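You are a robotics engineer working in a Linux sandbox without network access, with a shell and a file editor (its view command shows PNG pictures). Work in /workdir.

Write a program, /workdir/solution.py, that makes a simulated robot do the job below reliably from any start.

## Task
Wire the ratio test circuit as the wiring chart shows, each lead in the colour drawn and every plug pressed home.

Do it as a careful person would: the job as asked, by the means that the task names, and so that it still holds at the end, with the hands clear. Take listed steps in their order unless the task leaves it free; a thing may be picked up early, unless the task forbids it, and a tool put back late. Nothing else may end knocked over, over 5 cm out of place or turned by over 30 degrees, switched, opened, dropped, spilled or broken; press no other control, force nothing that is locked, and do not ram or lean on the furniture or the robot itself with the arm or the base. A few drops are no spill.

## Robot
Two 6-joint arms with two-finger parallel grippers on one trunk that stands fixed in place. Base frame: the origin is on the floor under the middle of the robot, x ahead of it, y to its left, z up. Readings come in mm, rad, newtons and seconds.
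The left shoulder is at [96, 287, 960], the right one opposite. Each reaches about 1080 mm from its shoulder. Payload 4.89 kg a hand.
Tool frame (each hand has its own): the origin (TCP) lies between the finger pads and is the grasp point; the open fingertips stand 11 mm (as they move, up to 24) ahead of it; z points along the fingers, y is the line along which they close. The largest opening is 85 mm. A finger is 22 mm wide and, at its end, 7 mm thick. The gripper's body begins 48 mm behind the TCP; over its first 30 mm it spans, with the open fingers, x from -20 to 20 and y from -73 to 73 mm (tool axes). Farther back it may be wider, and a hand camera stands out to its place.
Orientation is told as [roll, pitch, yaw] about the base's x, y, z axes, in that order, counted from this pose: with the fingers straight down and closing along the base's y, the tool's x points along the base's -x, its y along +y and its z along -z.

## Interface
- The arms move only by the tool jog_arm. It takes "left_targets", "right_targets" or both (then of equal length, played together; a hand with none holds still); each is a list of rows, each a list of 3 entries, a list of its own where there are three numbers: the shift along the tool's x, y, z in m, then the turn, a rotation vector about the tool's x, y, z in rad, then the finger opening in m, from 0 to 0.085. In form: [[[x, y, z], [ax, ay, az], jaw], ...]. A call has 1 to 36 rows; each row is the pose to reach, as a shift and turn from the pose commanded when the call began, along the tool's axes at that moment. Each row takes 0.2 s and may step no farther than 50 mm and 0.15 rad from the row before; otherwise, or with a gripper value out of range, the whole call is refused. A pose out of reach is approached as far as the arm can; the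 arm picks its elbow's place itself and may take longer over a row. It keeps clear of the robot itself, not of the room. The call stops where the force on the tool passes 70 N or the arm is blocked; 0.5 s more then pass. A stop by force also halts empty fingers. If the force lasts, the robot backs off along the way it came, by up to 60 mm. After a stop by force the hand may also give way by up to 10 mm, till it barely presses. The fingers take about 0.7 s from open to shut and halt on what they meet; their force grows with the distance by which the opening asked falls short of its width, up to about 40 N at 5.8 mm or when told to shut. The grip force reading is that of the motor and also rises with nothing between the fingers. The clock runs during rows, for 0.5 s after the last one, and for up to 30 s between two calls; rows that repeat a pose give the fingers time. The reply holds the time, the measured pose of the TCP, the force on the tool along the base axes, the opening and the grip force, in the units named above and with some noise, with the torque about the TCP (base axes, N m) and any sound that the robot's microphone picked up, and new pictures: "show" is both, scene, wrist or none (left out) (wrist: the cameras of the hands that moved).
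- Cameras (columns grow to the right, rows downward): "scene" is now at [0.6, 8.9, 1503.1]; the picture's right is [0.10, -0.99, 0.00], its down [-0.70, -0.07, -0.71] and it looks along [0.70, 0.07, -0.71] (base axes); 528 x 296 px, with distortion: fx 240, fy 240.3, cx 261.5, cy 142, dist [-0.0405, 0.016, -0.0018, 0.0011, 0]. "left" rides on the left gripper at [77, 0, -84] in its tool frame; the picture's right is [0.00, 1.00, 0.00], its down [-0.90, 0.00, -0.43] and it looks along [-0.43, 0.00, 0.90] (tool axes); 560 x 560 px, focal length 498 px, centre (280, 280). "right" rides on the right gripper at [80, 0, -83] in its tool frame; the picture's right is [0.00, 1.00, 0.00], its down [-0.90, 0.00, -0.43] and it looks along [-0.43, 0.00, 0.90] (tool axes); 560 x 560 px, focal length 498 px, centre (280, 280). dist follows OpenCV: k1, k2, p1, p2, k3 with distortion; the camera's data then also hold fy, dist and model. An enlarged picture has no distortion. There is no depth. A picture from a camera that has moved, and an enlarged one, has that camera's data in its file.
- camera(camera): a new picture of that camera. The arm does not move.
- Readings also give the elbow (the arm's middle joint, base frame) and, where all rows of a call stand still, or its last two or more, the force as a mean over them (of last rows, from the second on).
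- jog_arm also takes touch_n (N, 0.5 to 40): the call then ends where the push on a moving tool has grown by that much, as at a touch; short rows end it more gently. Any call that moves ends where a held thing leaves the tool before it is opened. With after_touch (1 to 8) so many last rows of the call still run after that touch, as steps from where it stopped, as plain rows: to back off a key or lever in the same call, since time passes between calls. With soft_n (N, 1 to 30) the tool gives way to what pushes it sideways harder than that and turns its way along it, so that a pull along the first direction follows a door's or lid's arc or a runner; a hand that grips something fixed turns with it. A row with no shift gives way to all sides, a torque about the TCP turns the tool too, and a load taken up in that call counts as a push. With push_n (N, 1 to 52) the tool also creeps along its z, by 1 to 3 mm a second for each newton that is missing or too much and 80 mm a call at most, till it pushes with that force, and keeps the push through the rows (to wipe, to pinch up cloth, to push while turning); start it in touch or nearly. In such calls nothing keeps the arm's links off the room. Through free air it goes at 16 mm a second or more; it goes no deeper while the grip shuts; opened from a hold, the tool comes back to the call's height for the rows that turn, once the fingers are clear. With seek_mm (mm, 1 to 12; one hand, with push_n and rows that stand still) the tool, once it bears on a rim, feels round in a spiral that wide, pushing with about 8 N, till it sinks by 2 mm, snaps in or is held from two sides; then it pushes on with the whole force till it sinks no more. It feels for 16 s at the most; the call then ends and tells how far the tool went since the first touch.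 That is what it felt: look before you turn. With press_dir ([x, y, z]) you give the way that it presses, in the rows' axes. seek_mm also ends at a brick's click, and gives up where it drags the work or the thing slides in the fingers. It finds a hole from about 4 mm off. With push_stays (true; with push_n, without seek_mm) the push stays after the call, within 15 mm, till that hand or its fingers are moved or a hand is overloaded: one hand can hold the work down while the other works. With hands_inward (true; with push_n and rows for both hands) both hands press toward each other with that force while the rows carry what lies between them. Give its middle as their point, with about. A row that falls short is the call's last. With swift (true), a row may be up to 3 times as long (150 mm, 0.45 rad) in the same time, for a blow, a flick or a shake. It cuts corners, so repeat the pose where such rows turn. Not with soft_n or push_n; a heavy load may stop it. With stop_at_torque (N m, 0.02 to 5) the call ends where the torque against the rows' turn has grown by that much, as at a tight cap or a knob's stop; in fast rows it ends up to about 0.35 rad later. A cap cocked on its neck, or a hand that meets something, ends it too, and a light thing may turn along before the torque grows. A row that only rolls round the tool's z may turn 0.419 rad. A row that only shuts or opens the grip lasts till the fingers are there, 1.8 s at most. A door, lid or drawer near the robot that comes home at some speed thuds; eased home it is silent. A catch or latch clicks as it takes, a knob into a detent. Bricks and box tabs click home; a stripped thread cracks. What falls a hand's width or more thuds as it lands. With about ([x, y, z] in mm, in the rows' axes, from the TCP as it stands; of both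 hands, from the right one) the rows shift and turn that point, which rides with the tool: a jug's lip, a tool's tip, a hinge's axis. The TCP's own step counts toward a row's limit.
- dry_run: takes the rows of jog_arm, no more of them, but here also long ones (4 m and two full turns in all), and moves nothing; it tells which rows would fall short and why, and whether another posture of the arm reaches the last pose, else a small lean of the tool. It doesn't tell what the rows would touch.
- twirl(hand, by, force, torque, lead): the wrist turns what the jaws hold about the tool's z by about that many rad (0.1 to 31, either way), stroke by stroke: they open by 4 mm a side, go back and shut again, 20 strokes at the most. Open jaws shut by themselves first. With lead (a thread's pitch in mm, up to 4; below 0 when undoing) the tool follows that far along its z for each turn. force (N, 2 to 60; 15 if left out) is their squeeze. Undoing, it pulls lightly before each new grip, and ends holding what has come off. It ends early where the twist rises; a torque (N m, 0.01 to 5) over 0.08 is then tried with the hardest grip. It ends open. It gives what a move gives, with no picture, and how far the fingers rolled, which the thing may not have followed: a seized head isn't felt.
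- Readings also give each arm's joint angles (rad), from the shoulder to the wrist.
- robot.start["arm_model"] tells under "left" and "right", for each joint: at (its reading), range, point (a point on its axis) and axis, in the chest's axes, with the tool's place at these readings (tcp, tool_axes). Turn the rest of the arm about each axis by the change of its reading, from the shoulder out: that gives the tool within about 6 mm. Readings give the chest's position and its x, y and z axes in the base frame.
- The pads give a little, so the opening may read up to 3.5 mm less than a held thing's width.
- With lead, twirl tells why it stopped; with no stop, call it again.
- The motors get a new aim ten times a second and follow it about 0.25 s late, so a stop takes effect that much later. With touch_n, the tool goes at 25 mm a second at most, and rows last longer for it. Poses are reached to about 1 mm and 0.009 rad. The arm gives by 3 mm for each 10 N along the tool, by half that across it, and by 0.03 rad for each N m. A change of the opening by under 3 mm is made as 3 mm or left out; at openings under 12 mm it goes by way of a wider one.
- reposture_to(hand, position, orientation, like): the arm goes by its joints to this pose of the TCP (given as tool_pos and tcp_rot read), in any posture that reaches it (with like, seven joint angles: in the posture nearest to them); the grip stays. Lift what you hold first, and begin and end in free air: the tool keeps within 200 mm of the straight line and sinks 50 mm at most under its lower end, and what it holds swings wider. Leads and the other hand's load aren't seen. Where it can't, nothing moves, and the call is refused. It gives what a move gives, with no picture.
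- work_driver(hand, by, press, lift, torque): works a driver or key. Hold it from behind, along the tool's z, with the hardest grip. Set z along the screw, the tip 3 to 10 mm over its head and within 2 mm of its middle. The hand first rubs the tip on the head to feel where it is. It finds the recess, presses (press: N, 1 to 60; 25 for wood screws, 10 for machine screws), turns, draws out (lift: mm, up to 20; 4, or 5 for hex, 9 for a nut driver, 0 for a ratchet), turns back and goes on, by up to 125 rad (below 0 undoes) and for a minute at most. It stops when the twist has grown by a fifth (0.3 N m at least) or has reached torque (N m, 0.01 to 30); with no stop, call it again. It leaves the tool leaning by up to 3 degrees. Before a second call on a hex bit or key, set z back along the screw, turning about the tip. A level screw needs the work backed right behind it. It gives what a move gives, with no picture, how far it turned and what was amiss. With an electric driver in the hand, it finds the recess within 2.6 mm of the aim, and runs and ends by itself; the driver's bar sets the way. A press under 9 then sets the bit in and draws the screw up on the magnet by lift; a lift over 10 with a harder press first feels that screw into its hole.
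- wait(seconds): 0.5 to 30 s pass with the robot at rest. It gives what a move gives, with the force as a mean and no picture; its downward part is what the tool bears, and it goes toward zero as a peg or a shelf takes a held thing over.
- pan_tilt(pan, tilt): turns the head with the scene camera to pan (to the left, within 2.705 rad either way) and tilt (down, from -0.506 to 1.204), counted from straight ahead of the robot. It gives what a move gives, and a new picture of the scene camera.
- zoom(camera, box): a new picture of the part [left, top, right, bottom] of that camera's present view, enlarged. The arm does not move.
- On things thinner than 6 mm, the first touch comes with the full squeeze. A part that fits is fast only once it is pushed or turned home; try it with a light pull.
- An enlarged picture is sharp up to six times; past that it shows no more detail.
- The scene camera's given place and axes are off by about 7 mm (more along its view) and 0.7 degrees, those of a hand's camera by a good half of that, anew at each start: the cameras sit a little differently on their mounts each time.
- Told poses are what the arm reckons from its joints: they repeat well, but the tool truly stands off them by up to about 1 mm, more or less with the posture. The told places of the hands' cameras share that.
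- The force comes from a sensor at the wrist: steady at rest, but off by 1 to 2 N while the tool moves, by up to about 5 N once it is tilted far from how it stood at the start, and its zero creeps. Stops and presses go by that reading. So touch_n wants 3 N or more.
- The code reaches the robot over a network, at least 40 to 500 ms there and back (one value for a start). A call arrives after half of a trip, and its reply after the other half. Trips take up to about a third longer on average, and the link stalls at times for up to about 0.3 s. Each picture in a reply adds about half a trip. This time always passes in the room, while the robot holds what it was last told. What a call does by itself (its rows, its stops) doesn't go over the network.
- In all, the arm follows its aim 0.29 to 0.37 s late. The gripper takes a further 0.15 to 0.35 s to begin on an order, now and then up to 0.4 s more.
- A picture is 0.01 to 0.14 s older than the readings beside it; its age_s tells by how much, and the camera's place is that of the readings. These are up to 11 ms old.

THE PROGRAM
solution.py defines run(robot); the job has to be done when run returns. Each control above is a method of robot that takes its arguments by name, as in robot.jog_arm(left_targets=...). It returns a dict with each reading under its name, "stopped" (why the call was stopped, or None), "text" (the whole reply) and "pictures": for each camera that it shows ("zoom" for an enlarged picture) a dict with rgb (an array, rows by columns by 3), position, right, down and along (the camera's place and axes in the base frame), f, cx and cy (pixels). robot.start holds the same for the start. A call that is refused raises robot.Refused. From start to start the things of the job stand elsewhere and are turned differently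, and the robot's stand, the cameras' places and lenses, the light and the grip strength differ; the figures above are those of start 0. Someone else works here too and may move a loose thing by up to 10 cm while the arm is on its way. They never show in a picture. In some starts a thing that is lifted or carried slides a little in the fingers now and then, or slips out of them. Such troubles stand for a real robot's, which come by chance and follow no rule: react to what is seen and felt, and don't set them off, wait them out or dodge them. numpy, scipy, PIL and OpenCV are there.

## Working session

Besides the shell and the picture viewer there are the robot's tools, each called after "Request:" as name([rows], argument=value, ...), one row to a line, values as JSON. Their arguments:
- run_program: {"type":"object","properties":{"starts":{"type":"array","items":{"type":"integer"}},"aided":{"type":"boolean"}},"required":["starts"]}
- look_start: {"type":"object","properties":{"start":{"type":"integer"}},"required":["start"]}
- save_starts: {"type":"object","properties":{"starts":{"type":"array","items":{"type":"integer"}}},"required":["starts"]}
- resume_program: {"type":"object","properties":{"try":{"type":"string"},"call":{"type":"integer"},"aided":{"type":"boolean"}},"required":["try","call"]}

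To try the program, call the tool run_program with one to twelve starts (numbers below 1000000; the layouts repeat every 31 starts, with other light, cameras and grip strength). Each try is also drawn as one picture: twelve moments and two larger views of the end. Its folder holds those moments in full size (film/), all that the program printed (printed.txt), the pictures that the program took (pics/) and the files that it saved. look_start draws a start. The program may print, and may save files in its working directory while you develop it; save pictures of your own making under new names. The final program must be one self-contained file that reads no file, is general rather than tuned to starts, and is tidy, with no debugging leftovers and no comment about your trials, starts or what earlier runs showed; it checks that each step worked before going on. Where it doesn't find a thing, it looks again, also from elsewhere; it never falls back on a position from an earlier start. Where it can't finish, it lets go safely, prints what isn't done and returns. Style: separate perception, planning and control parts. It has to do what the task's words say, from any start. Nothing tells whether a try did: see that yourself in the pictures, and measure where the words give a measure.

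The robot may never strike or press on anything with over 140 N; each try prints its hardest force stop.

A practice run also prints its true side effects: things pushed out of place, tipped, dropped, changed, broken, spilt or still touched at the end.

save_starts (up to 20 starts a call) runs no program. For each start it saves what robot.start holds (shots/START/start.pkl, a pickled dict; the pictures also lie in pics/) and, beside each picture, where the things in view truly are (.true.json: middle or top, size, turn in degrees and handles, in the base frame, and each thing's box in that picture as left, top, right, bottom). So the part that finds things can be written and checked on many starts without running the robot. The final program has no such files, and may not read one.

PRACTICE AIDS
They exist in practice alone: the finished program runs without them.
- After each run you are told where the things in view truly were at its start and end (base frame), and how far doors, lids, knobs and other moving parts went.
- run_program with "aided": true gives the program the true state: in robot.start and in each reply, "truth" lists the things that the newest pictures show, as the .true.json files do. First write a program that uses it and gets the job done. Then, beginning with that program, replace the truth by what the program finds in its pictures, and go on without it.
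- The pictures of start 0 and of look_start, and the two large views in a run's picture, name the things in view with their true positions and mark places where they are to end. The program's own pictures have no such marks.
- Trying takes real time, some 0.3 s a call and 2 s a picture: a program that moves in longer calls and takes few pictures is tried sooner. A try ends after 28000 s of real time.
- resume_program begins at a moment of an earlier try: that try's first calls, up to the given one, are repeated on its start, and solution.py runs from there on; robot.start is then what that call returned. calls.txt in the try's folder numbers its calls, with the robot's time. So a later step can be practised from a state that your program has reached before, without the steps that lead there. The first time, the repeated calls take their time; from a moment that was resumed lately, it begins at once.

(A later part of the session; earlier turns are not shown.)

View /workdir/tmp/v.png

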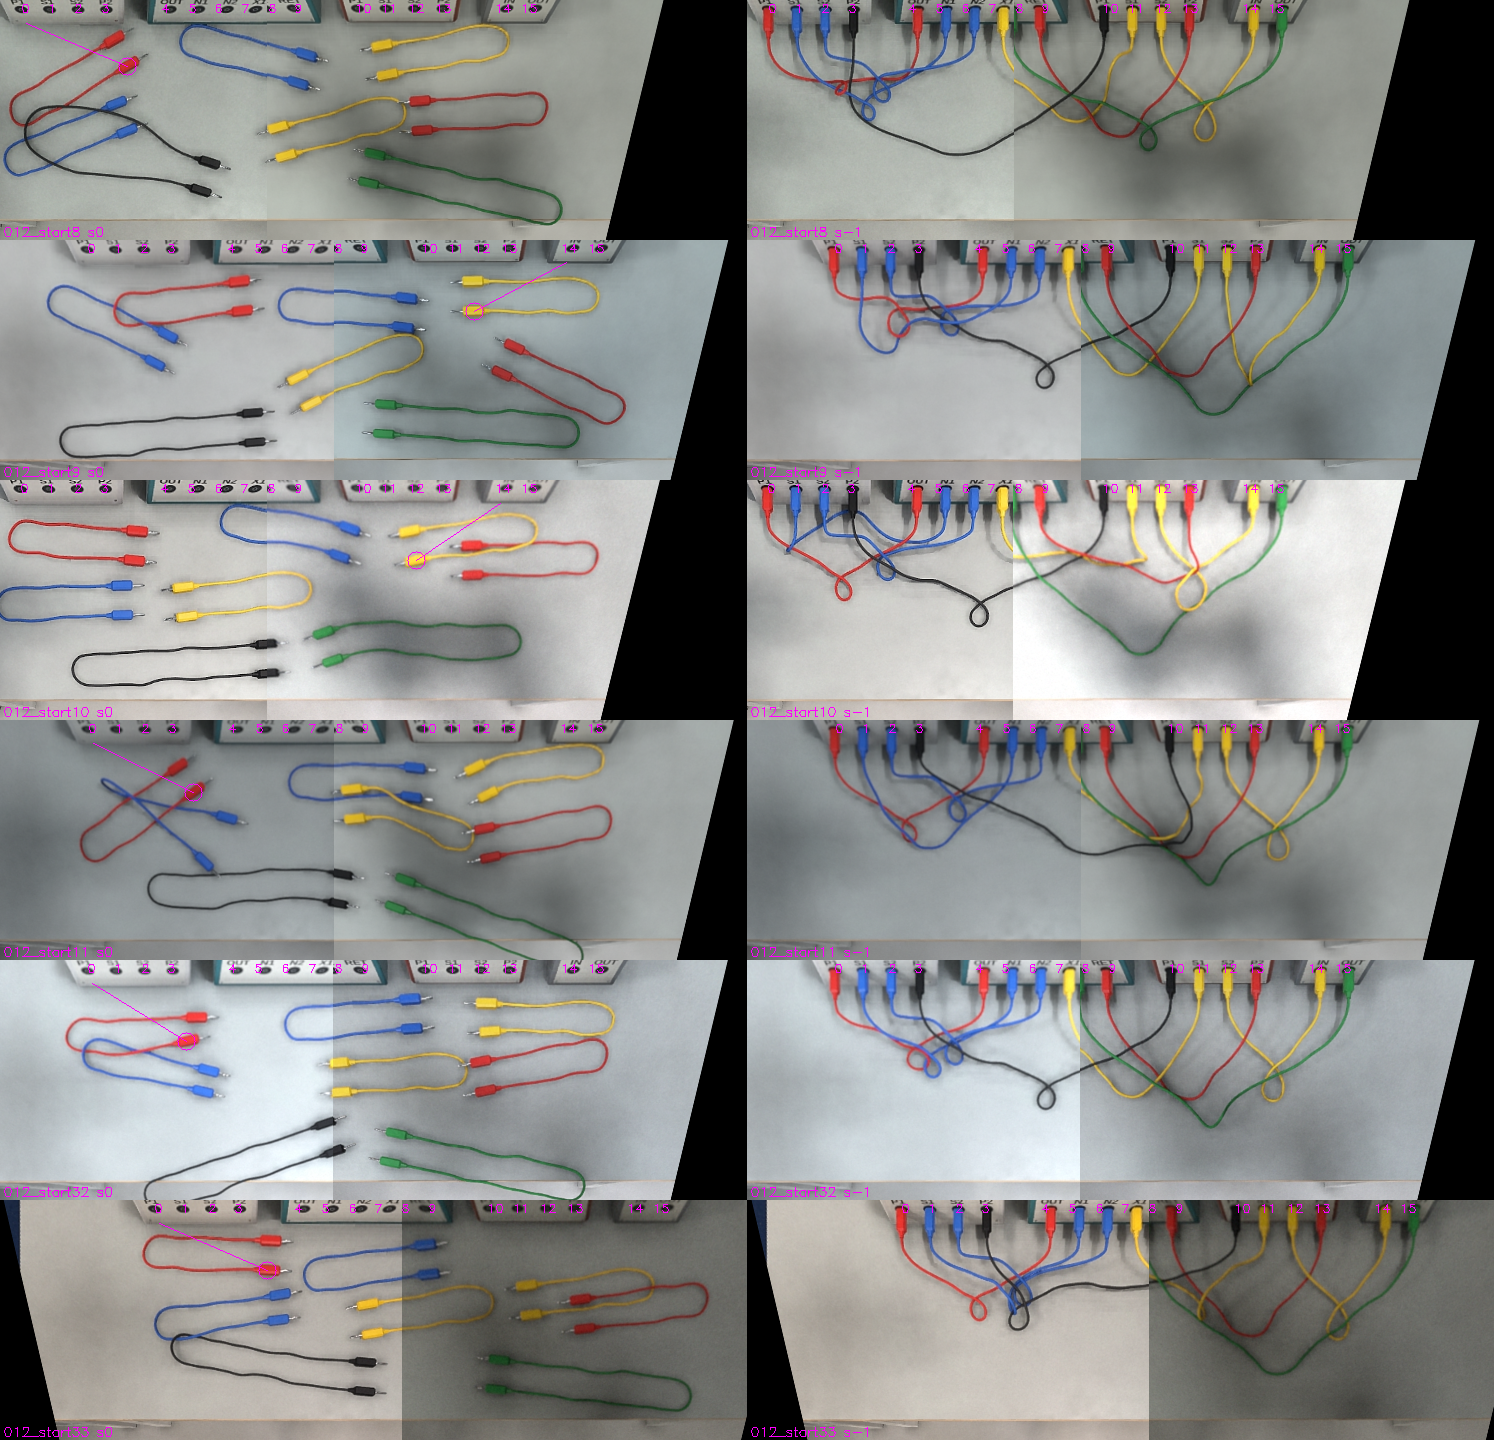

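```bash
cd /workdir && ls && wc -l src/*.py && cat build.sh && ls runs 2>/dev/null | tail -20
```

```text
__pycache__
build.sh
dev
exp
lg.sh
mont.py
pics
runs
shots
solution.py
src
src_v10
start0
tmp
tr.sh
  112 src/00_base.py
  209 src/10_camera.py
  127 src/15_chart.py
  376 src/20_leads.py
  101 src/25_held.py
   36 src/30_reach.py
  189 src/35_grasp.py
  286 src/40_plan.py
  103 src/50_arm.py
  127 src/60_job.py
  302 src/70_work.py
 1968 total
#!/bin/bash
# build.sh [extra files...]: concatenates the sources into solution.py
cd /workdir; cat src/*.py "$@" > solution.py; python3 -m py_compile solution.py
007_start7
007_start8
007_start9
008_start3
008_start5
009_start0
009_start3
010_start1
010_start2
010_start4
010_start5
010_start6
010_start7
011_start1
012_start10
012_start11
012_start32
012_start33
012_start8
012_start9
```

```bash
cd /workdir && cat src/00_base.py src/50_arm.py
```

```text
"""Wire the ratio test circuit as the wiring chart shows.

The file has three parts: perception (pictures -> sockets, chart, plugs, cords),
planning (which plug next, and how to take it) and control (the arms and the job's loop).
Lengths are in mm, angles in rad, forces in N, places in the robot's base frame.
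"""
import functools
import itertools
import math
from dataclasses import dataclass, field

import cv2
import numpy as np
from scipy import ndimage
from scipy.optimize import least_squares
from scipy.sparse import csr_matrix
from scipy.sparse.csgraph import dijkstra
from scipy.spatial.transform import Rotation

# ======================================================================================
# Sizes of the parts, and geometry
# ======================================================================================

HANDS = ("left", "right")
SIDE = {"left": 1.0, "right": -1.0}
UP = np.array([0.0, 0.0, 1.0])
DEG = math.pi / 180

SOCKET_COUNTS = (4, 6, 4, 2)        # per instrument, from left to right as on the chart
SOCKET_PITCH = 40.0
SOCKET_DISC = 18.0                  # diameter of the dark disc round a socket
SOCKET_RING = 3.0                   # radius of the bright ring round its hole
SOCKET_HEIGHT = 40.0                # above the bench

# A plug's place is the middle of its body's front face; its own x axis runs along the pin.
BODY_LENGTH = 32.0
BODY_HALF = 6.5
CHAMFER = 2.5
PIN_LENGTH = 18.0
TAIL_END = 40.0                     # the strain relief ends this far behind the front face
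RELIEF_RADII = (3.75, 3.05)         # near its middle and at its end
CORD_RADIUS = 2.0


def other_hand(hand):
    return HANDS[1 - HANDS.index(hand)]


def unit(v):
    return np.asarray(v, float) / np.linalg.norm(v)


def wrap(angle):
    return (angle + math.pi) % (2 * math.pi) - math.pi


def heading(yaw):
    return np.array([math.cos(yaw), math.sin(yaw), 0.0])


def turn(axis, angle):
    """Rotation matrix about the x (0), y (1) or z (2) axis."""
    c, s = math.cos(angle), math.sin(angle)
    i, j = (axis + 1) % 3, (axis + 2) % 3
    m = np.eye(3)
    m[i, i], m[i, j], m[j, i], m[j, j] = c, -s, s, c
    return m


TOOL_DOWN = np.diag([-1.0, 1.0, -1.0])


@dataclass
class Pose:
    """A hand's pose: yaw is where its camera faces, tilt leans the fingertips forward,
    roll leans them to the left."""
    pos: np.ndarray
    yaw: float = 0.0
    tilt: float = 0.0
    roll: float = 0.0

    def __post_init__(self):
        self.pos = np.array(self.pos, float)

    @property
    def axes(self):
        return turn(2, self.yaw) @ turn(0, self.roll) @ turn(1, -self.tilt) @ TOOL_DOWN

    @staticmethod
    def from_axes(pos, axes):
        yaw, roll, pitch = Rotation.from_matrix(axes @ TOOL_DOWN).as_euler("ZXY")
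        return Pose(pos, yaw, -pitch, roll)

    def shifted(self, shift):
        return Pose(self.pos + shift, self.yaw, self.tilt, self.roll)

    def to_base(self, points):
        return self.pos + np.asarray(points, float) @ self.axes.T

    def placing(self, tool_point, place):
        """The pose with these angles that puts a point of the tool at a place."""
        return Pose(place - self.axes @ tool_point, self.yaw, self.tilt, self.roll)


def arc_lengths(line):
    return np.r_[0, np.cumsum(np.linalg.norm(np.diff(line, axis=0), axis=1))]


def box_corners(xs, ys, zs):
    return np.array(list(itertools.product(xs, ys, zs)), float)


# ======================================================================================
# Control: the arms
# ======================================================================================

class Arms:
    """Moves the hands to poses in the base frame and keeps the latest readings."""
    OPEN = 85.0
    MAX_ROWS = 36

    def __init__(self, robot):
        self.robot = robot
        self.readings = dict(robot.start)
        self.aim = {hand: self.pose(hand) for hand in HANDS}
        self.jaw = {hand: min(self.opening(hand), self.OPEN) for hand in HANDS}
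        self.mount = {hand: np.zeros(6) for hand in HANDS}
        self.heard = ""

    def pose(self, hand):
        axes = Rotation.from_euler("xyz", self.readings[hand + "_tcp_rot"]).as_matrix() @ TOOL_DOWN
        pose = Pose.from_axes(self.readings[hand + "_tool_pos"], axes)
        pose.yaw = reachable_yaw(hand, pose)
        return pose

    def force(self, hand):
        return np.array(self.readings[hand + "_contact_force"], float)

    def opening(self, hand):
        return float(self.readings[hand + "_opening"])

    def holds(self, hand):
        return self.jaw[hand] == 0.0 and self.opening(hand) > 1.0

    def _rows(self, hand, path, step):
        """Rows through the poses of a path, as shifts and turns from the present aim."""
        start = last = self.aim[hand]
        rows = []
        for pose in path:
            a = np.r_[last.pos, last.yaw, last.tilt, last.roll]
            b = np.r_[pose.pos, reachable_yaw(hand, pose), pose.tilt, pose.roll]
            n = max(1, math.ceil(np.linalg.norm((b - a)[:3]) / step),
                    math.ceil(np.linalg.norm((b - a)[3:]) / 0.135))
            for k in range(1, n + 1):
                v = a + (b - a) * k / n
                last = Pose(v[:3], *v[3:])
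                rows.append(last)
        return rows or [start]

    def _targets(self, hand, poses):
        start = self.aim[hand]
        return [[((pose.pos - start.pos) @ start.axes / 1000).tolist(),
                 Rotation.from_matrix(start.axes.T @ pose.axes).as_rotvec().tolist(),
                 self.jaw[hand] / 1000] for pose in poses]

    def move_both(self, paths, step=45.0, hold=0, loaded=False, **options):
        """Plays a path for each hand given. Returns why it was stopped, or None.
        Unless the tool is loaded, the known aim is drawn toward the measured pose."""
        rows = {hand: self._rows(hand, path, step) for hand, path in paths.items()}
        count = max(map(len, rows.values())) + hold
        rows = {hand: r + r[-1:] * (count - len(r)) for hand, r in rows.items()}
        self.heard = ""
        for first in range(0, count, self.MAX_ROWS):
            part = {hand: r[first:first + self.MAX_ROWS] for hand, r in rows.items()}
            targets = {hand + "_targets": self._targets(hand, poses) for hand, poses in part.items()}
            reply = self.robot.jog_arm(**targets, **options)
            self.readings.update(reply)
            self.heard += " ".join(line for line in reply["text"].splitlines() if line.startswith("heard"))
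            for hand, poses in part.items():
                self.aim[hand] = self._blend(poses[-1], self.pose(hand), reply["stopped"], loaded)
            if reply["stopped"]:
                return reply["stopped"]
        return None

    @staticmethod
    def _blend(aim, measured, stopped, loaded):
        gap = measured.pos - aim.pos
        turns = wrap(np.array([measured.yaw - aim.yaw, measured.tilt - aim.tilt, measured.roll - aim.roll]))
        if stopped:
            share = 1.0
        elif loaded:
            share = 0.0
        else:
            share = 1.0 if np.linalg.norm(gap) > 2.0 or np.abs(turns).max() > 0.015 else 0.3
        return Pose(aim.pos + share * gap, *(np.array([aim.yaw, aim.tilt, aim.roll]) + share * turns))

    def move(self, hand, *path, jaw=None, **options):
        if jaw is not None:
            self.jaw[hand] = jaw
        return self.move_both({hand: path}, **options)

    def grip(self, hand, jaw, loaded=True):
        """Moves the fingers alone and gives the opening that they reach."""
        self.move(hand, self.aim[hand], jaw=jaw, hold=1, loaded=loaded)
        return self.opening(hand)

    def view(self, hand, box=None):
        """A picture of a hand's camera, or of a part of its view."""
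        if box is None:
            picture = self.robot.camera(camera=hand)["pictures"][hand]
        else:
            picture = self.robot.zoom(camera=hand, box=[int(v) for v in box])["pictures"]["zoom"]
        return View(picture, self.mount[hand])
```

```bash
cd /workdir && cat src/60_job.py src/70_work.py
```

```text
# ======================================================================================
# Control: finding the instruments and looking at the bench
# ======================================================================================

CAMERA_PLACE = np.array([78.0, 0.0, -84.0])     # in the tool frame, roughly


class Trouble(Exception):
    """A step went wrong in a way that the job cannot go on from."""


def looking_at(target, distance, yaw, tilt, lean=20 * DEG):
    """The pose that has the camera this far from a target, which lies lean off the tool's axis."""
    way = np.array([-math.sin(lean), 0.0, math.cos(lean)])
    return Pose(target, yaw, tilt).placing(CAMERA_PLACE + distance * way, target)


def parked(hand):
    return Pose([450.0, 450.0 * SIDE[hand], 1100.0])


class Lookout:
    """Carries the cameras about, and knows the instruments as each hand has measured them."""
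    SEARCH = ((500, 220, 1050, 25), (520, 330, 1050, 25), (450, 200, 1150, 25), (560, 150, 1080, 35))
    CALIBRATION = ((0.12, 270, -25, 25), (0.2, 230, 20, 35), (0.45, 300, 0, 5),
                   (0.55, 230, -20, 35), (0.85, 260, 25, 20), (0.9, 230, -5, 15))
    VIEWPOINTS = ((-70, 60, 0), (50, -60, -60), (-40, -110, 0), (30, 110, -60))

    def __init__(self, arms):
        self.arms = arms
        self.instruments = None
        self.seen_by = {}

    @property
    def bench(self):
        return bench_height(self.instruments)

    def find_instruments(self):
        points = []
        for x, y, z, tilt in self.SEARCH:
            self.arms.move_both({hand: [Pose([x, y * SIDE[hand], z], 0.0, tilt * DEG)] for hand in HANDS})
            latest = [rough_sockets(self.arms.view(hand)) for hand in HANDS]
            points += latest
            for chosen in (latest, points):
                self.instruments = group_sockets(np.vstack(chosen))
                if tuple(i.count for i in self.instruments) == SOCKET_COUNTS:
                    return
        raise Trouble("the instruments' sockets were not found")

    def read_chart(self):
        """Reads the chart, which stands behind the instruments, through enlarged pictures of the head camera."""
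        robot = self.arms.robot
        self.arms.move_both({hand: [parked(hand)] for hand in HANDS})
        middle = all_sockets(self.instruments).mean(0)
        head = robot.camera(camera="scene")["pictures"]["scene"]
        for side, up, half in ((20, 290, 280), (20, 300, 210), (140, 300, 230), (-100, 300, 230), (20, 200, 260),
                               (20, 400, 260), (260, 290, 280), (-220, 290, 280)):
            target = middle + (130, side, up)
            if half != 280:
                way = target - head["position"]
                head = robot.pan_tilt(pan=math.atan2(way[1], way[0]),
                                      tilt=math.atan2(-way[2], math.hypot(*way[:2])))["pictures"]["scene"]
            view = View(head)
            corners = view.project(target + box_corners((0, 0), (-half, half), (-0.65 * half, 0.65 * half)))
            size = np.array(view.rgb.shape[1::-1])
            box = np.r_[np.clip(corners.min(0), 0, size - 20), np.clip(corners.max(0), 20, size)]
            wires = read_chart(robot.zoom(camera="scene", box=box.astype(int).tolist())["pictures"]["zoom"]["rgb"])
            if wires:
                return wires
        raise Trouble("the wiring chart could not be read")

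    def calibrate(self):
        """Looks at the sockets from several sides, which places them and the hands' cameras."""
        sockets = all_sockets(self.instruments)
        spans = {"left": (sockets[0], sockets[np.abs(sockets[:, 1] + 20).argmin()]),
                 "right": (sockets[np.abs(sockets[:, 1] - 20).argmin()], sockets[-1])}
        views = {hand: [] for hand in HANDS}
        counts = {}
        for farther in (0.0, 40.0):
            for share, distance, yaw, tilt in self.CALIBRATION:
                self.arms.move_both({hand: [looking_at(a + share * (b - a), distance + farther, yaw * DEG, tilt * DEG)]
                                     for hand, (a, b) in spans.items()})
                for hand in HANDS:
                    views[hand].append(self.arms.view(hand))
            errors = []
            for hand in HANDS:
                self.arms.mount[hand], self.seen_by[hand], error, seen = calibrate(
                    views[hand], self.instruments, np.zeros(6))
                counts[hand] = [part.sum() * (np.mean(part > 1) > 0.6) for part in
                                np.split(seen, np.cumsum(SOCKET_COUNTS)[:-1])]
                errors.append(error)
            if max(errors) < 0.6 and np.maximum(*counts.values()).min() > 0:
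                break
        else:
            raise Trouble("the sockets could not be measured")
        self.instruments = [self.seen_by[max(HANDS, key=lambda hand: counts[hand][k])][k]
                            for k in range(len(SOCKET_COUNTS))]
        for hand in HANDS:
            self.seen_by[hand] = [own if count else shared for own, shared, count in
                                  zip(self.seen_by[hand], self.instruments, counts[hand])]

    def socket(self, hand, index):
        """A socket's place for that hand, and the way that a plug goes in."""
        yaws = np.repeat([i.yaw for i in self.instruments], SOCKET_COUNTS)
        return all_sockets(self.seen_by[hand])[index], yaws[index]

    def bench_view(self, hand):
        view = self.arms.view(hand)
        tip = self.arms.pose(hand).to_base([11.0, 0.0, finger_length(self.arms.opening(hand))])
        return BenchView(view, self.seen_by[hand], int(view.project(tip)[1]) - 8)

    def survey(self, shift=(0, 0, 0)):
        """Both hands' pictures of the whole bench."""
        middle = all_sockets(self.instruments).mean(0) + shift
        self.arms.jaw.update({hand: Arms.OPEN for hand in HANDS})
        self.arms.move_both({hand: [Pose(middle + (-250, 220 * SIDE[hand], 450))] for hand in HANDS})
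        return [self.bench_view(hand) for hand in HANDS]

    def close_up(self, hand, place, opening):
        """A picture from straight above a place on the bench, with the other hand out of the way."""
        other = other_hand(hand)
        pose = looking_at(np.r_[place[:2], self.bench], 285.0, 0.0, -12 * DEG, 12 * DEG)
        self.arms.jaw[hand] = opening
        self.arms.move_both({hand: [pose], other: [parked(other)]})
        return self.bench_view(hand)


# ======================================================================================
# Control: taking, moving and seating plugs, and the job as a whole
# ======================================================================================

class Setback(Exception):
    """A step did not work; the bench is looked over again."""


def rest_of(path, start, here):
    """The poses of a path that lie ahead of a hand that stopped on it."""
    gaps = []
    for a, b in zip([start] + path, path):
        way = b.pos - a.pos
        share = np.clip((here.pos - a.pos) @ way / max(way @ way, 1e-6), 0, 1)
        gaps.append(np.linalg.norm(a.pos + share * way - here.pos))
    return path[int(np.argmin(gaps)):]


class Worker:
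    """Carries out the planner's steps with one hand at a time."""
    CARRY = 68.0                    # this high over the bench, fingertips pass over seated plugs
    CLEAR = 175.0                   # this high, the TCP may move anywhere
    STANDOFF = 20.0                 # of the pin from the panel, for the last look
    MOST_PULL = 8.0
    MOST_PUSH = 50.0
    HAND_BOX = (145, 275, 415, 545)
    ON_EDGE = (16.8, 18.9)          # the opening on a plug that its cord has rolled on to an edge
    WIDTHS = {"body": ((11.5, 15.2), ON_EDGE), "end": ((1.5, 15.2), ON_EDGE), "cord": ((1.2, 5.5),)}

    def __init__(self, arms, lookout, layout, planner):
        self.arms, self.lookout, self.layout, self.planner = arms, lookout, layout, planner

    def at_height(self, pose, height):
        return pose.shifted(UP * (self.lookout.bench + height - pose.pos[2]))

    def perform(self, step):
        step.lead.tries += 1
        try:
            if step.plug.socket is not None:
                self.press_again(step)
            else:
                self.look_again(step)
                self.take(step.hand, step.grasp)
                if step.socket is None:
                    self.shift(step)
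                else:
                    self.seat(step)
        except Setback as setback:
            print(f"{step.plug.colour} plug: {setback}")
            self.planner.failures.append((step.grasp.part, step.grasp.place))
        self.let_go(step.hand)

    def look_again(self, step):
        """Checks the step's grasp on a close picture, and corrects it."""
        grasp, old = step.grasp, step.plug
        view = self.lookout.close_up(step.hand, grasp.place, grasp.opening)
        if grasp.part == "cord":
            found = view.cord_near(old.colour, grasp.place, grasp.pose.yaw)
            better = found and self.planner.grasps(view, step.lead, old).for_cord(step.hand, *found, grasp.arc)
        else:
            found = self.layout.found_again(old, view)
            if not found:
                raise Setback("it is no longer there")
            old.place, old.yaw = found.place, found.yaw
            planner = self.planner.grasps(view, step.lead, old)
            better = (planner.for_shifting if step.socket is None else planner.for_seating)(step.hand)
        if not better:
            raise Setback("there is no room for the fingers")
        step.grasp = better

    def close_on(self, hand, grasp):
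        """Comes down from above, gently at the end, and shuts the fingers."""
        arms, pose = self.arms, grasp.pose
        away = np.array([-10.0, 0.0, 0.0]) * (self.planner.gap(pose.pos) < 80)
        stopped = arms.move(hand, self.at_height(pose.shifted(away), self.CLEAR), pose.shifted(away + UP * 50),
                            jaw=grasp.opening, hold=1)
        stopped = stopped or arms.move(hand, pose.shifted(UP * 18), step=12, touch_n=6, hold=1)
        if stopped:
            raise Setback("something is in the hand's way")
        if grasp.part == "cord":
            arms.move(hand, pose.shifted(UP * 5), pose.shifted(UP * -2.5), step=2.5, touch_n=3, loaded=True)
            arms.move(hand, arms.pose(hand).shifted(UP * 0.4), hold=1, loaded=True)
        else:
            arms.move(hand, pose, step=4, touch_n=5, hold=1, loaded=True)
        if arms.pose(hand).pos[2] > pose.pos[2] + 2.5:
            raise Setback("the fingers did not get down beside it")
        width = arms.grip(hand, 0.0)
        if not any(least < width < most for least, most in self.WIDTHS[grasp.part]):
            arms.grip(hand, grasp.opening)
            raise Setback(f"the fingers shut to {width:.1f} mm")

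    def take(self, hand, grasp):
        self.close_on(hand, grasp)
        pose = self.arms.aim[hand].shifted(UP * (8 if grasp.part == "cord" else 3))
        out = pose.shifted(grasp.slide)
        self.carry(hand, pose, out, out.shifted(UP * 15), self.lifted(out))

    def lifted(self, pose):
        """At the carrying height, and far enough from the panels to turn."""
        pose = self.at_height(pose, self.CARRY + finger_length(13.0))
        return pose.shifted((-max(0.0, 70 - self.planner.gap(pose.pos)), 0, 0))

    def carry(self, hand, *path, hold=0):
        """Moves what the hand holds, gently enough to notice a cord that catches; one may come free again."""
        arms, path = self.arms, list(path)
        for _ in range(3):
            start = arms.aim[hand]
            stopped = arms.move(hand, *path, step=14.0, touch_n=self.MOST_PULL, hold=hold)
            if not arms.holds(hand):
                raise Setback("it slipped out")
            if not stopped:
                return
            path = rest_of(path, start, arms.aim[hand])
        raise Setback("it is caught on something")

    def shift(self, step):
        end = moved_pose(step.grasp, step.shift, step.twist)
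        self.carry(step.hand, self.at_height(end, self.CARRY + finger_length(13.0)), end.shifted(UP * 18))
        self.set_down(step.hand, end.shifted(UP * 1.5))

    def set_down(self, hand, pose):
        """Lowers what the hand holds to a pose, or till it rests on something, and lets go of it."""
        if self.arms.move(hand, pose, step=4, touch_n=4):
            self.arms.move(hand, pose, step=4, touch_n=4)
        self.arms.grip(hand, self.arms.opening(hand) + 7.0)

    def put_back(self, step, start):
        """Takes a plug that did not go into its socket back the way it came, and lays it on a free place."""
        self.carry(step.hand, self.lifted(self.arms.aim[step.hand]), start)
        spot = self.planner.shifting(step.lead, step.plug, step.hand, step.grasp,
                                     step.plug.point(np.array([0.0, -2 * TAIL_END])))
        if spot is not None:
            self.shift(spot)

    def let_go(self, hand):
        """Sets down whatever the hand still holds, opens it and takes it up out of the way."""
        arms = self.arms
        if arms.holds(hand):
            pose = arms.pose(hand)
            low = pose_over(pose.pos, pose.yaw, pose.tilt, pose.roll, 13.0, self.lookout.bench + HIGH_TIPS)
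            self.set_down(hand, pose.shifted(UP * min(0.0, low.pos[2] - pose.pos[2])))
        if arms.jaw[hand] == 0.0:
            arms.grip(hand, 12.0)
        if arms.aim[hand].pos[2] < self.lookout.bench + self.CLEAR:
            self.withdraw(hand)

    def withdraw(self, hand):
        """Lifts the open hand. Where a lead hangs on it, it eases off, opens wider and wriggles."""
        arms, low = self.arms, self.arms.aim[hand]
        away = np.array([-1.0, 0.0, 0.0]) * (self.planner.gap(low.pos) < 80)
        top = self.at_height(low.shifted(25 * away), self.CLEAR)
        stopped = arms.move(hand, low.shifted(UP * 20 + 2 * away), top, step=25, touch_n=self.MOST_PULL)
        for opening, twist in ((45.0, 0), (Arms.OPEN, 0), (Arms.OPEN, 35), (Arms.OPEN, -35), (30.0, 70), (30.0, -70)):
            if not stopped:
                return
            here = arms.aim[hand].pos
            eased = Pose(here - UP * np.clip(here[2] - low.pos[2] - 10, 0, 15), low.yaw + twist * DEG, low.tilt)
            if reaches(hand, eased) and clear_of(eased.to_base(hand_points(opening)), self.planner.instruments,
                                                 self.layout.seated):
                arms.move(hand, eased, jaw=opening, hold=3, touch_n=self.MOST_PULL)
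            stopped = arms.move(hand, Pose(top.pos, arms.aim[hand].yaw, low.tilt), step=25, touch_n=self.MOST_PULL)

    def seat(self, step):
        hold = Hold((step.plug.place - step.grasp.pose.pos) @ step.grasp.pose.axes * (1, 0, 1), PLUG_TILT)
        aim = Insertion(*self.lookout.socket(step.hand, step.socket), hold)
        start, over = self.arms.aim[step.hand], UP * (self.CARRY + BODY_HALF - SOCKET_HEIGHT)
        try:
            self.carry(step.hand, aim.pose(-45).shifted(over), aim.pose(-self.STANDOFF).shifted(over),
                       aim.pose(-self.STANDOFF), hold=2)
            self.insert(step, aim)
        except Setback as setback:
            if self.arms.holds(step.hand):
                print(f"{step.plug.colour} plug: {setback}")
                self.put_back(step, start)
                raise Setback("it is laid down again")
            raise
        self.release_seated(step.hand)
        step.plug.place, step.plug.yaw, step.plug.socket = self.planner.sockets[step.socket], aim.yaw, step.socket
        step.lead.wire = next(wire for wire in self.layout.wires if step.socket in wire.sockets)
        step.lead.tries = 0
        self.planner.failures.clear()
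        print(f"{step.plug.colour} plug: seated in socket {step.socket + 1}")

    def insert(self, step, aim):
        """Sights the pin on the socket, enters it and presses the plug home; tries again on a miss."""
        arms, hand = self.arms, step.hand
        for attempt in range(4):
            self.sight(step, aim)
            rest_force = arms.force(hand)
            if attempt % 2:
                self.comb(hand, aim)
            if self.enter(hand, aim, feel=attempt >= 2) and self.press_home(hand, aim, rest_force):
                return
            arms.move(hand, aim.pose(-self.STANDOFF), step=4, hold=2)
            if not arms.holds(hand):
                raise Setback("it slipped out")
        raise Setback("it did not go into its socket")

    def sight(self, step, aim):
        """Measures how the plug sits in the fingers and where the socket is, in one picture."""
        view = self.arms.view(step.hand, self.HAND_BOX)
        pose = self.arms.pose(step.hand)
        aim.hold = hold = fit_hold(view, pose, aim.hold, self.arms.opening(step.hand) > self.ON_EDGE[0])
        if hold.clarity < 0.53 or not shows_colour(view, pose, hold, step.plug.colour):
            raise Setback("it can't be made out between the fingers")
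        if not (2 * DEG < hold.tilt < 28 * DEG and hold.place[2] < 30.5
                and clear_of(aim.pose(PIN_LENGTH).to_base(hand_points(13.0)), self.planner.instruments, [], 0.5)):
            raise Setback("it sits badly in the fingers")
        ring = find_ring(view, aim.place, aim.yaw)
        if ring is not None:
            aim.place = ring

    def comb(self, hand, aim):
        """Brings the pin down close along the panel, which takes a cord away that hangs before the socket."""
        self.arms.move(hand, aim.pose(-self.STANDOFF).shifted(UP * 20), aim.pose(-3).shifted(UP * 20),
                       aim.pose(-3).shifted(UP * -6), step=5, touch_n=self.MOST_PULL)

    def enter(self, hand, aim, feel):
        """Brings the pin into the socket's mouth, by sight or else by feel; tells whether it went in."""
        arms = self.arms
        if arms.move(hand, aim.pose(-3), step=5, hold=2, touch_n=self.MOST_PULL):
            return False
        if feel:
            arms.move(hand, aim.pose(0), step=1.5, loaded=True)
            arms.move(hand, arms.aim[hand], hold=5, push_n=12, seek_mm=4,
                      press_dir=(heading(aim.yaw) @ arms.aim[hand].axes).tolist())
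        else:
            arms.move(hand, aim.pose(5), step=2, hold=2, loaded=True)
        return aim.depth(arms.pose(hand)) > 2.2

    def press_home(self, hand, aim, rest_force):
        """Pushes on, a few newtons more at a time, until the plug has snapped in."""
        arms, snapped = self.arms, "snap" in self.arms.heard
        start, way = arms.aim[hand], heading(aim.yaw)
        for depth in np.arange(PIN_LENGTH + 2, PIN_LENGTH + 22, 2.0):
            stopped = arms.move(hand, start.shifted((depth - aim.depth(start)) * way), step=2.5, hold=2, loaded=True)
            snapped = snapped or "snap" in arms.heard
            push = (rest_force - arms.force(hand)) @ way
            if stopped or push > self.MOST_PUSH or (snapped and push > 14):
                break
        return snapped

    def release_seated(self, hand):
        """Takes the push off before the fingers open."""
        self.arms.move(hand, self.arms.pose(hand), step=4, hold=1)
        self.arms.grip(hand, max(23.0, self.arms.opening(hand) + 6.0))

    def press_again(self, step):
        """Presses a plug home that has come part way out of its socket."""
        hand, plug, other = step.hand, step.plug, other_hand(step.hand)
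        aim = Insertion(*self.lookout.socket(hand, plug.socket))
        step.grasp.pose = aim.pose(PIN_LENGTH - plug.proud)
        self.arms.move_both({hand: [self.at_height(step.grasp.pose, 2 * self.CLEAR)], other: [parked(other)]})
        self.close_on(hand, step.grasp)
        self.press_home(hand, aim, self.arms.force(hand))
        self.release_seated(hand)
        plug.picture, plug.proud = None, 0.0
        print(f"{plug.colour} plug: pressed home again in socket {plug.socket + 1}")


def wire_up(lookout, layout, planner, worker):
    """Looks over the bench and does one step, again and again, till all is wired or nothing helps."""
    elsewhere = itertools.cycle(Lookout.VIEWPOINTS)
    for _ in range(120):
        views = lookout.survey()
        layout.update(views)
        if layout.wired:
            return
        if not layout.all_found or planner.stuck:
            layout.update(views + lookout.survey(next(elsewhere)), doubtful=planner.stuck > 1)
        step = planner.next_step()
        if step:
            worker.perform(step)
        elif planner.stuck > len(Lookout.VIEWPOINTS):
            return
        planner.stuck = 0 if step else planner.stuck + 1


def run(robot):
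    arms = Arms(robot)
    lookout = Lookout(arms)
    try:
        lookout.find_instruments()
        layout = Layout(lookout.read_chart())
        lookout.calibrate()
    except (Trouble, robot.Refused) as trouble:
        print(f"Nothing is wired: {trouble}.")
        return
    planner = Planner(layout, lookout.instruments)
    worker = Worker(arms, lookout, layout, planner)
    try:
        wire_up(lookout, layout, planner, worker)
    except robot.Refused as refusal:
        print(f"A move was refused: {refusal}")
    for hand in HANDS:
        worker.let_go(hand)
    arms.move_both({hand: [parked(hand)] for hand in HANDS})
    home = [plug.socket for plug in layout.seated if not plug.proud]
    for wire in layout.wires:
        for socket in wire.sockets:
            if socket not in home:
                print(f"Not done: socket {socket + 1} from the left has no {wire.colour} plug pressed home.")
```

```bash
cd /workdir && cat src/30_reach.py src/35_grasp.py
```

```text
# ======================================================================================
# Planning: what an arm reaches
# ======================================================================================

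ARM_BASE = {"left": np.array([60.0, 420.0, 960.0]), "right": np.array([60.0, -420.0, 960.0])}
ARM_OFFSET = 133.5                  # of the wrist from the arm's plane
WRIST_LINK = 100.0
TOOL_LENGTH = 242.0
ARM_STRETCH = 803.0                 # shoulder to wrist, with the elbow still a little bent
WRIST_TURN = 163 * DEG              # the last joint's range, less a margin


def arm_posture(hand, pose):
    """The arm's bearing, its stretch and the angle of its last joint at a pose."""
    axes = pose.axes
    wrist = pose.pos - TOOL_LENGTH * axes[:, 2] - ARM_BASE[hand]
    radius = max(math.hypot(*wrist[:2]), ARM_OFFSET)
    bearing = math.atan2(wrist[1], wrist[0]) + SIDE[hand] * math.asin(ARM_OFFSET / radius)
    normal = heading(bearing + math.pi / 2)
    link = unit(np.cross(axes[:, 2], normal))
    inner = wrist - WRIST_LINK * link
    stretch = np.linalg.norm(inner - normal * (inner @ normal))
    return bearing, stretch, math.atan2(-link @ axes[:, 1], -link @ axes[:, 0])


def reachable_yaw(hand, pose):
    """The pose's yaw, unwrapped so that the last joint need not pass its stop to get there."""
    bearing, _, joint = arm_posture(hand, pose)
    return bearing + joint + wrap(pose.yaw - bearing - joint)


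def reaches(hand, pose):
    _, stretch, joint = arm_posture(hand, pose)
    return 250.0 < stretch < ARM_STRETCH and abs(joint) < WRIST_TURN


# ======================================================================================
# Planning: how to take hold of a plug or a cord
# ======================================================================================

PLUG_TILT = 10 * DEG                # leaning back this far, the hand's body stays off the panel
INSTRUMENT_HEIGHT = 120.0           # at the panels, at most
LOW_TIPS, HIGH_TIPS = 1.3, 4.4      # fingertips over the bench; high ones clear a cord that lies flat


def finger_length(opening):
    """How far the fingertips stand ahead of the TCP."""
    return float(np.interp(opening, (0, 13, 26, 50, 85), (24.3, 24.2, 23.75, 21.0, 11.0)))


@functools.lru_cache(maxsize=None)
def hand_points(opening):
    """Points on the outside of the hand at a small opening, in the tool frame."""
    inner, tip = opening / 2, finger_length(opening)
    blocks = (((-11, 11), (inner, inner + 7), (tip - 6, tip), 4),       # fingertip
              ((-10, 10), (inner + 7, inner + 13), (0, tip - 8), 5),    # finger
              ((-19, 19), (inner, inner + 27), (-14, -3), 9),           # its joint
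              ((-19, 19), (inner + 27, 53), (-36, -30), 9),             # link
              ((-19, 19), (0, 66), (-62, -52), 12),                     # knuckle
              ((-38, 38), (0, 25), (-130, -78), 25),                    # wrist
              ((-55, 0), (0, 25), (-123, -85), 25),
              ((50, 100), (0, 20), (-115, -75), 20))                    # camera
    points = np.vstack([np.column_stack([flat, np.full(len(flat), z)])
                        for xs, ys, zs, step in blocks for flat in [patch(xs, ys, step)] for z in zs])
    return np.vstack([points, points * (1, -1, 1)])


def clear_of(points, instruments, plugs, margin=3.0):
    """Whether a hand with these points can come down from above past the instruments and plugs."""
    low = points[points[:, 2] < bench_height(instruments) + INSTRUMENT_HEIGHT]
    if len(low) and panel_gap(instruments, low).min() < margin:
        return False
    for plug in plugs:
        if np.linalg.norm((plug.middle - points.mean(0))[:2]) > 140:
            continue
        x, y, z = plug.local(low).T
        half = np.where((x < 0) & (x > -BODY_LENGTH), BODY_HALF, np.where(x > 0, 2.0, 4.0))
        room = 0.5 if plug.socket is None else margin
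        if np.any((x < PIN_LENGTH + room) & (x > -TAIL_END - room) & (np.abs(y) < half + room) & (z < half + room)):
            return False
    return True


def pose_over(place, yaw, tilt, roll, opening, tips):
    """The pose whose tool axis runs through a place, with the hand's lowest point at the height tips."""
    pose = Pose(place, yaw, tilt, roll)
    axis = pose.axes[:, 2]
    return pose.shifted(axis * (tips - pose.to_base(hand_points(opening))[:, 2].min()) / axis[2])


@dataclass
class Grasp:
    pose: Pose
    opening: float
    cost: float
    part: str                       # "body", "end" (the pin or the strain relief) or "cord"
    place: np.ndarray               # where on the lead it takes hold
    slide: np.ndarray = field(default_factory=lambda: np.zeros(3))      # out from under things, before lifting
    arc: float = 0.0                # length of cord between the fingers and the plug


class GraspPlanner:
    """Tries out ways to take one plug, or its cord, among what lies round it in a picture."""

    def __init__(self, view, plug, plugs, instruments, failures, boldness):
        self.view, self.plug, self.instruments, self.failures = view, plug, instruments, failures
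        self.leeway = 1.0 + 2.0 * boldness ** 2
        self.others = [other for other in plugs if other is not plug]
        self.things = np.minimum(sum(view.solid.values()), 1.0)
        view.blank(self.things, body_corners(plug, 1.5), 0.0)
        view.blank(self.things, plug.point(*patch((-TAIL_END - 12, PIN_LENGTH), (-5, 5), 99).T), 0.0)
        self.covered = self._covered() if boldness < 3 else np.zeros(0)
        # Neighbours, with as much of their cords as is still off the bench.
        self.near = np.vstack([np.zeros((0, 3))] + [other.point(np.arange(-TAIL_END - 25, PIN_LENGTH, 2.0))
                                                    for other in self.others if other.socket is None and boldness < 2])

    def _covered(self):
        """The places along the plug where a cord or a seated plug is above it."""
        view, plug = self.view, self.plug
        xs = np.arange(-TAIL_END - 10, PIN_LENGTH + 1, 1.0)
        on_body = (xs > -BODY_LENGTH) & (xs < 0)
        foreign = sum(share for colour, share in view.solid.items() if colour != plug.colour)
        coloured = sum(share for colour, share in view.solid.items() if colour not in (plug.colour, "black"))
        top = UP * np.where(on_body, BODY_HALF, 2.0)[:, None]
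        seen = np.where(xs < -1, view.at(foreign, plug.point(xs) + top), view.at(coloured, plug.point(xs) + top)) > 0.5
        for colour, where in ((plug.colour, xs < PIN_LENGTH), ("black", xs >= -1)):
            beside = [ndimage.maximum_filter1d(view.at(view.solid[colour] * self.things, plug.point(xs, side) + top), 11)
                      for side in (-10.5, 10.5)]
            seen |= where & (np.minimum(*beside) > 0.5)
        for other in self.others:
            if other.socket is not None:
                x, y, _ = other.local(plug.point(xs)).T
                seen |= (x > -TAIL_END - 8) & (np.abs(y) < 2 * BODY_HALF + 2)
        return xs[seen]

    def clutter(self, pose, opening, half):
        """The area of cords and other things under the fingertips and between them and what they take."""
        shape = both_sides(patch((-12, 12), (min(half, opening / 2), opening / 2 + 8), 1.5))
        points = pose.to_base(np.column_stack([shape, np.full(len(shape), finger_length(opening))]))
        points[:, 2] = self.view.height + 4.0
        return float(self.view.at(self.things, points).mean() * np.prod(np.ptp(shape[:len(shape) // 2], axis=0)) * 2)

    def fits(self, pose, opening):
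        x, y, _ = np.abs((self.near - pose.pos) @ pose.axes).T
        return (not np.any((x < 11.5) & (y < opening / 2 + 7))
                and clear_of(pose.to_base(hand_points(opening)), self.instruments, self.others))

    def _tried(self, part, place):
        return 8.0 * sum(kind == part and np.linalg.norm((place - spot)[:2]) < 9 for kind, spot in self.failures) ** 2

    def _best(self, options, hand):
        """The cheapest of these ways to take the plug itself that the hand can make."""
        plug, best = self.plug, None
        crossed = np.any((self.covered > -TAIL_END) & (self.covered < 2))
        for cost, along, across, skew, tilt, roll, opening, tips in sorted(options):
            if best and cost >= best.cost:
                break
            if np.any(np.abs(self.covered - along) < 13.5):
                continue
            place = plug.point(along, across)
            pose = pose_over(place, wrap(plug.yaw + skew), tilt, roll, opening, self.view.height + tips)
            part = "body" if -BODY_LENGTH - 8 < along < 8 else "end"
            area = self.clutter(pose, opening, 4.0)
            if area > self.leeway * (8 if tips < HIGH_TIPS else 20 if crossed else 150):
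                continue
            cost += 0.03 * area + self._tried(part, place)
            if (best and cost >= best.cost) or not reaches(hand, pose) or not self.fits(pose, opening):
                continue
            slide = self._slide(along)
            if self.fits(pose.shifted(slide + UP * 3), 2 * BODY_HALF):
                best = Grasp(pose, opening, cost + 0.05 * np.linalg.norm(slide), part, place, slide)
        return best

    def _slide(self, along):
        """The way back that draws the plug out from under what lies over it ahead of a place."""
        ahead = self.covered[self.covered > along]
        return -heading(self.plug.yaw) * (PIN_LENGTH + 6 - ahead.min()) if len(ahead) else np.zeros(3)

    def for_seating(self, hand):
        """A grasp of the plug's body from which it can go straight into a socket."""
        ways = [(0.0, 24.0, 0.0, 0, 0), (1.0, 20.0, 0.0, 0, 0), (2.5, 17.5, 0.0, 0, 0)]
        for sign in (1, -1):
            ways += [(2.0, 20.0, 2.0 * sign, 0, 0), (2.5, 24.0, 4.0 * sign, 0, 0),
                     (2.0, 24.0, 0.0, 10 * sign, 0), (3.5, 27.0, 0.0, 19 * sign, 0),
                     (2.0, 20.0, 0.0, 0, 6 * sign), (3.5, 19.0, 0.0, 0, 12 * sign), (4.5, 22.0, 0.0, 10 * sign, 12),
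                     (4.5, 22.0, 0.0, 10 * sign, -12)]
        return self._best([(cost + extra + 2.0 * (tips == HIGH_TIPS), along, across, skew * DEG, PLUG_TILT, roll * DEG,
                            opening, tips)
                           for cost, opening, across, skew, roll in ways
                           for along, extra in ((-18.0, 0.0), (-16.5, 1.0), (-21.0, 0.7), (-24.0, 2.5))
                           for tips in (LOW_TIPS, HIGH_TIPS) if tips == LOW_TIPS or roll == 0], hand)

    def for_shifting(self, hand):
        """Any hold on the plug that is good enough to move it."""
        options = []
        for back, turned in ((0.0, 0.0), (math.pi, 1.0)):
            for along, extra in ((-16.0, 0.0), (-9.0, 0.7), (-23.0, 0.7), (-2.0, 2.0), (-30.0, 2.0),
                                 (13.0, 3.0), (-45.0, 3.0)):
                ways = [(0.0, 22.0, 0.0, 0, LOW_TIPS), (1.5, 17.5, 0.0, 0, LOW_TIPS),
                        (1.5, 22.0, 0.0, 0, HIGH_TIPS), (3.0, 17.5, 0.0, 0, HIGH_TIPS)]
                if extra < 1:
                    ways += [(abs(roll) / 5, 17.5, 0.0, roll, 0.3) for roll in (10, -10, 15, -15, 19, -19, 22, -22)]
                if extra > 2:
                    ways += [(2.0 + 1.5 * (tips == HIGH_TIPS), 12.0, across, 0, tips)
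                             for across in (0.0, 1.5, -1.5) for tips in (LOW_TIPS, HIGH_TIPS)]
                    ways = [(cost + 4.0 * (tips == HIGH_TIPS), *way, tips) for cost, *way, tips in ways]
                options += [(turned + extra + cost + tilt / 5, along, across, back, tilt * DEG, roll * DEG, opening, tips)
                            for cost, opening, across, roll, tips in ways for tilt in (0, 10) if tilt == 0 or roll == 0]
        return self._best(options, hand)

    def for_cord(self, hand, place, yaw, arc):
        """A pinch of the cord where it lies on the bench at that place and in that direction."""
        best, slide = None, unit((place - self.plug.middle) * (1, 1, 0)) * np.linalg.norm(self._slide(-TAIL_END))
        for back, opening, tilt in itertools.product((0.0, math.pi), (16.0, 12.0), (4, 12, 22)):
            pose = pose_over(place, wrap(yaw + back), tilt * DEG, 0.0, opening, self.view.height)
            cost = tilt / 8 + (16 - opening) / 4 + abs(pose.yaw) + self._tried("cord", place)
            if best and cost >= best.cost:
                continue
            area = self.clutter(pose, opening, 6.0)
            if area < self.leeway * 10 and reaches(hand, pose) and self.fits(pose, opening):
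                free = self.fits(pose.shifted(slide + UP * 8), 2 * CORD_RADIUS)
                best = Grasp(pose, opening, cost + 0.2 * area, "cord", place, slide * free, arc)
        return best
```

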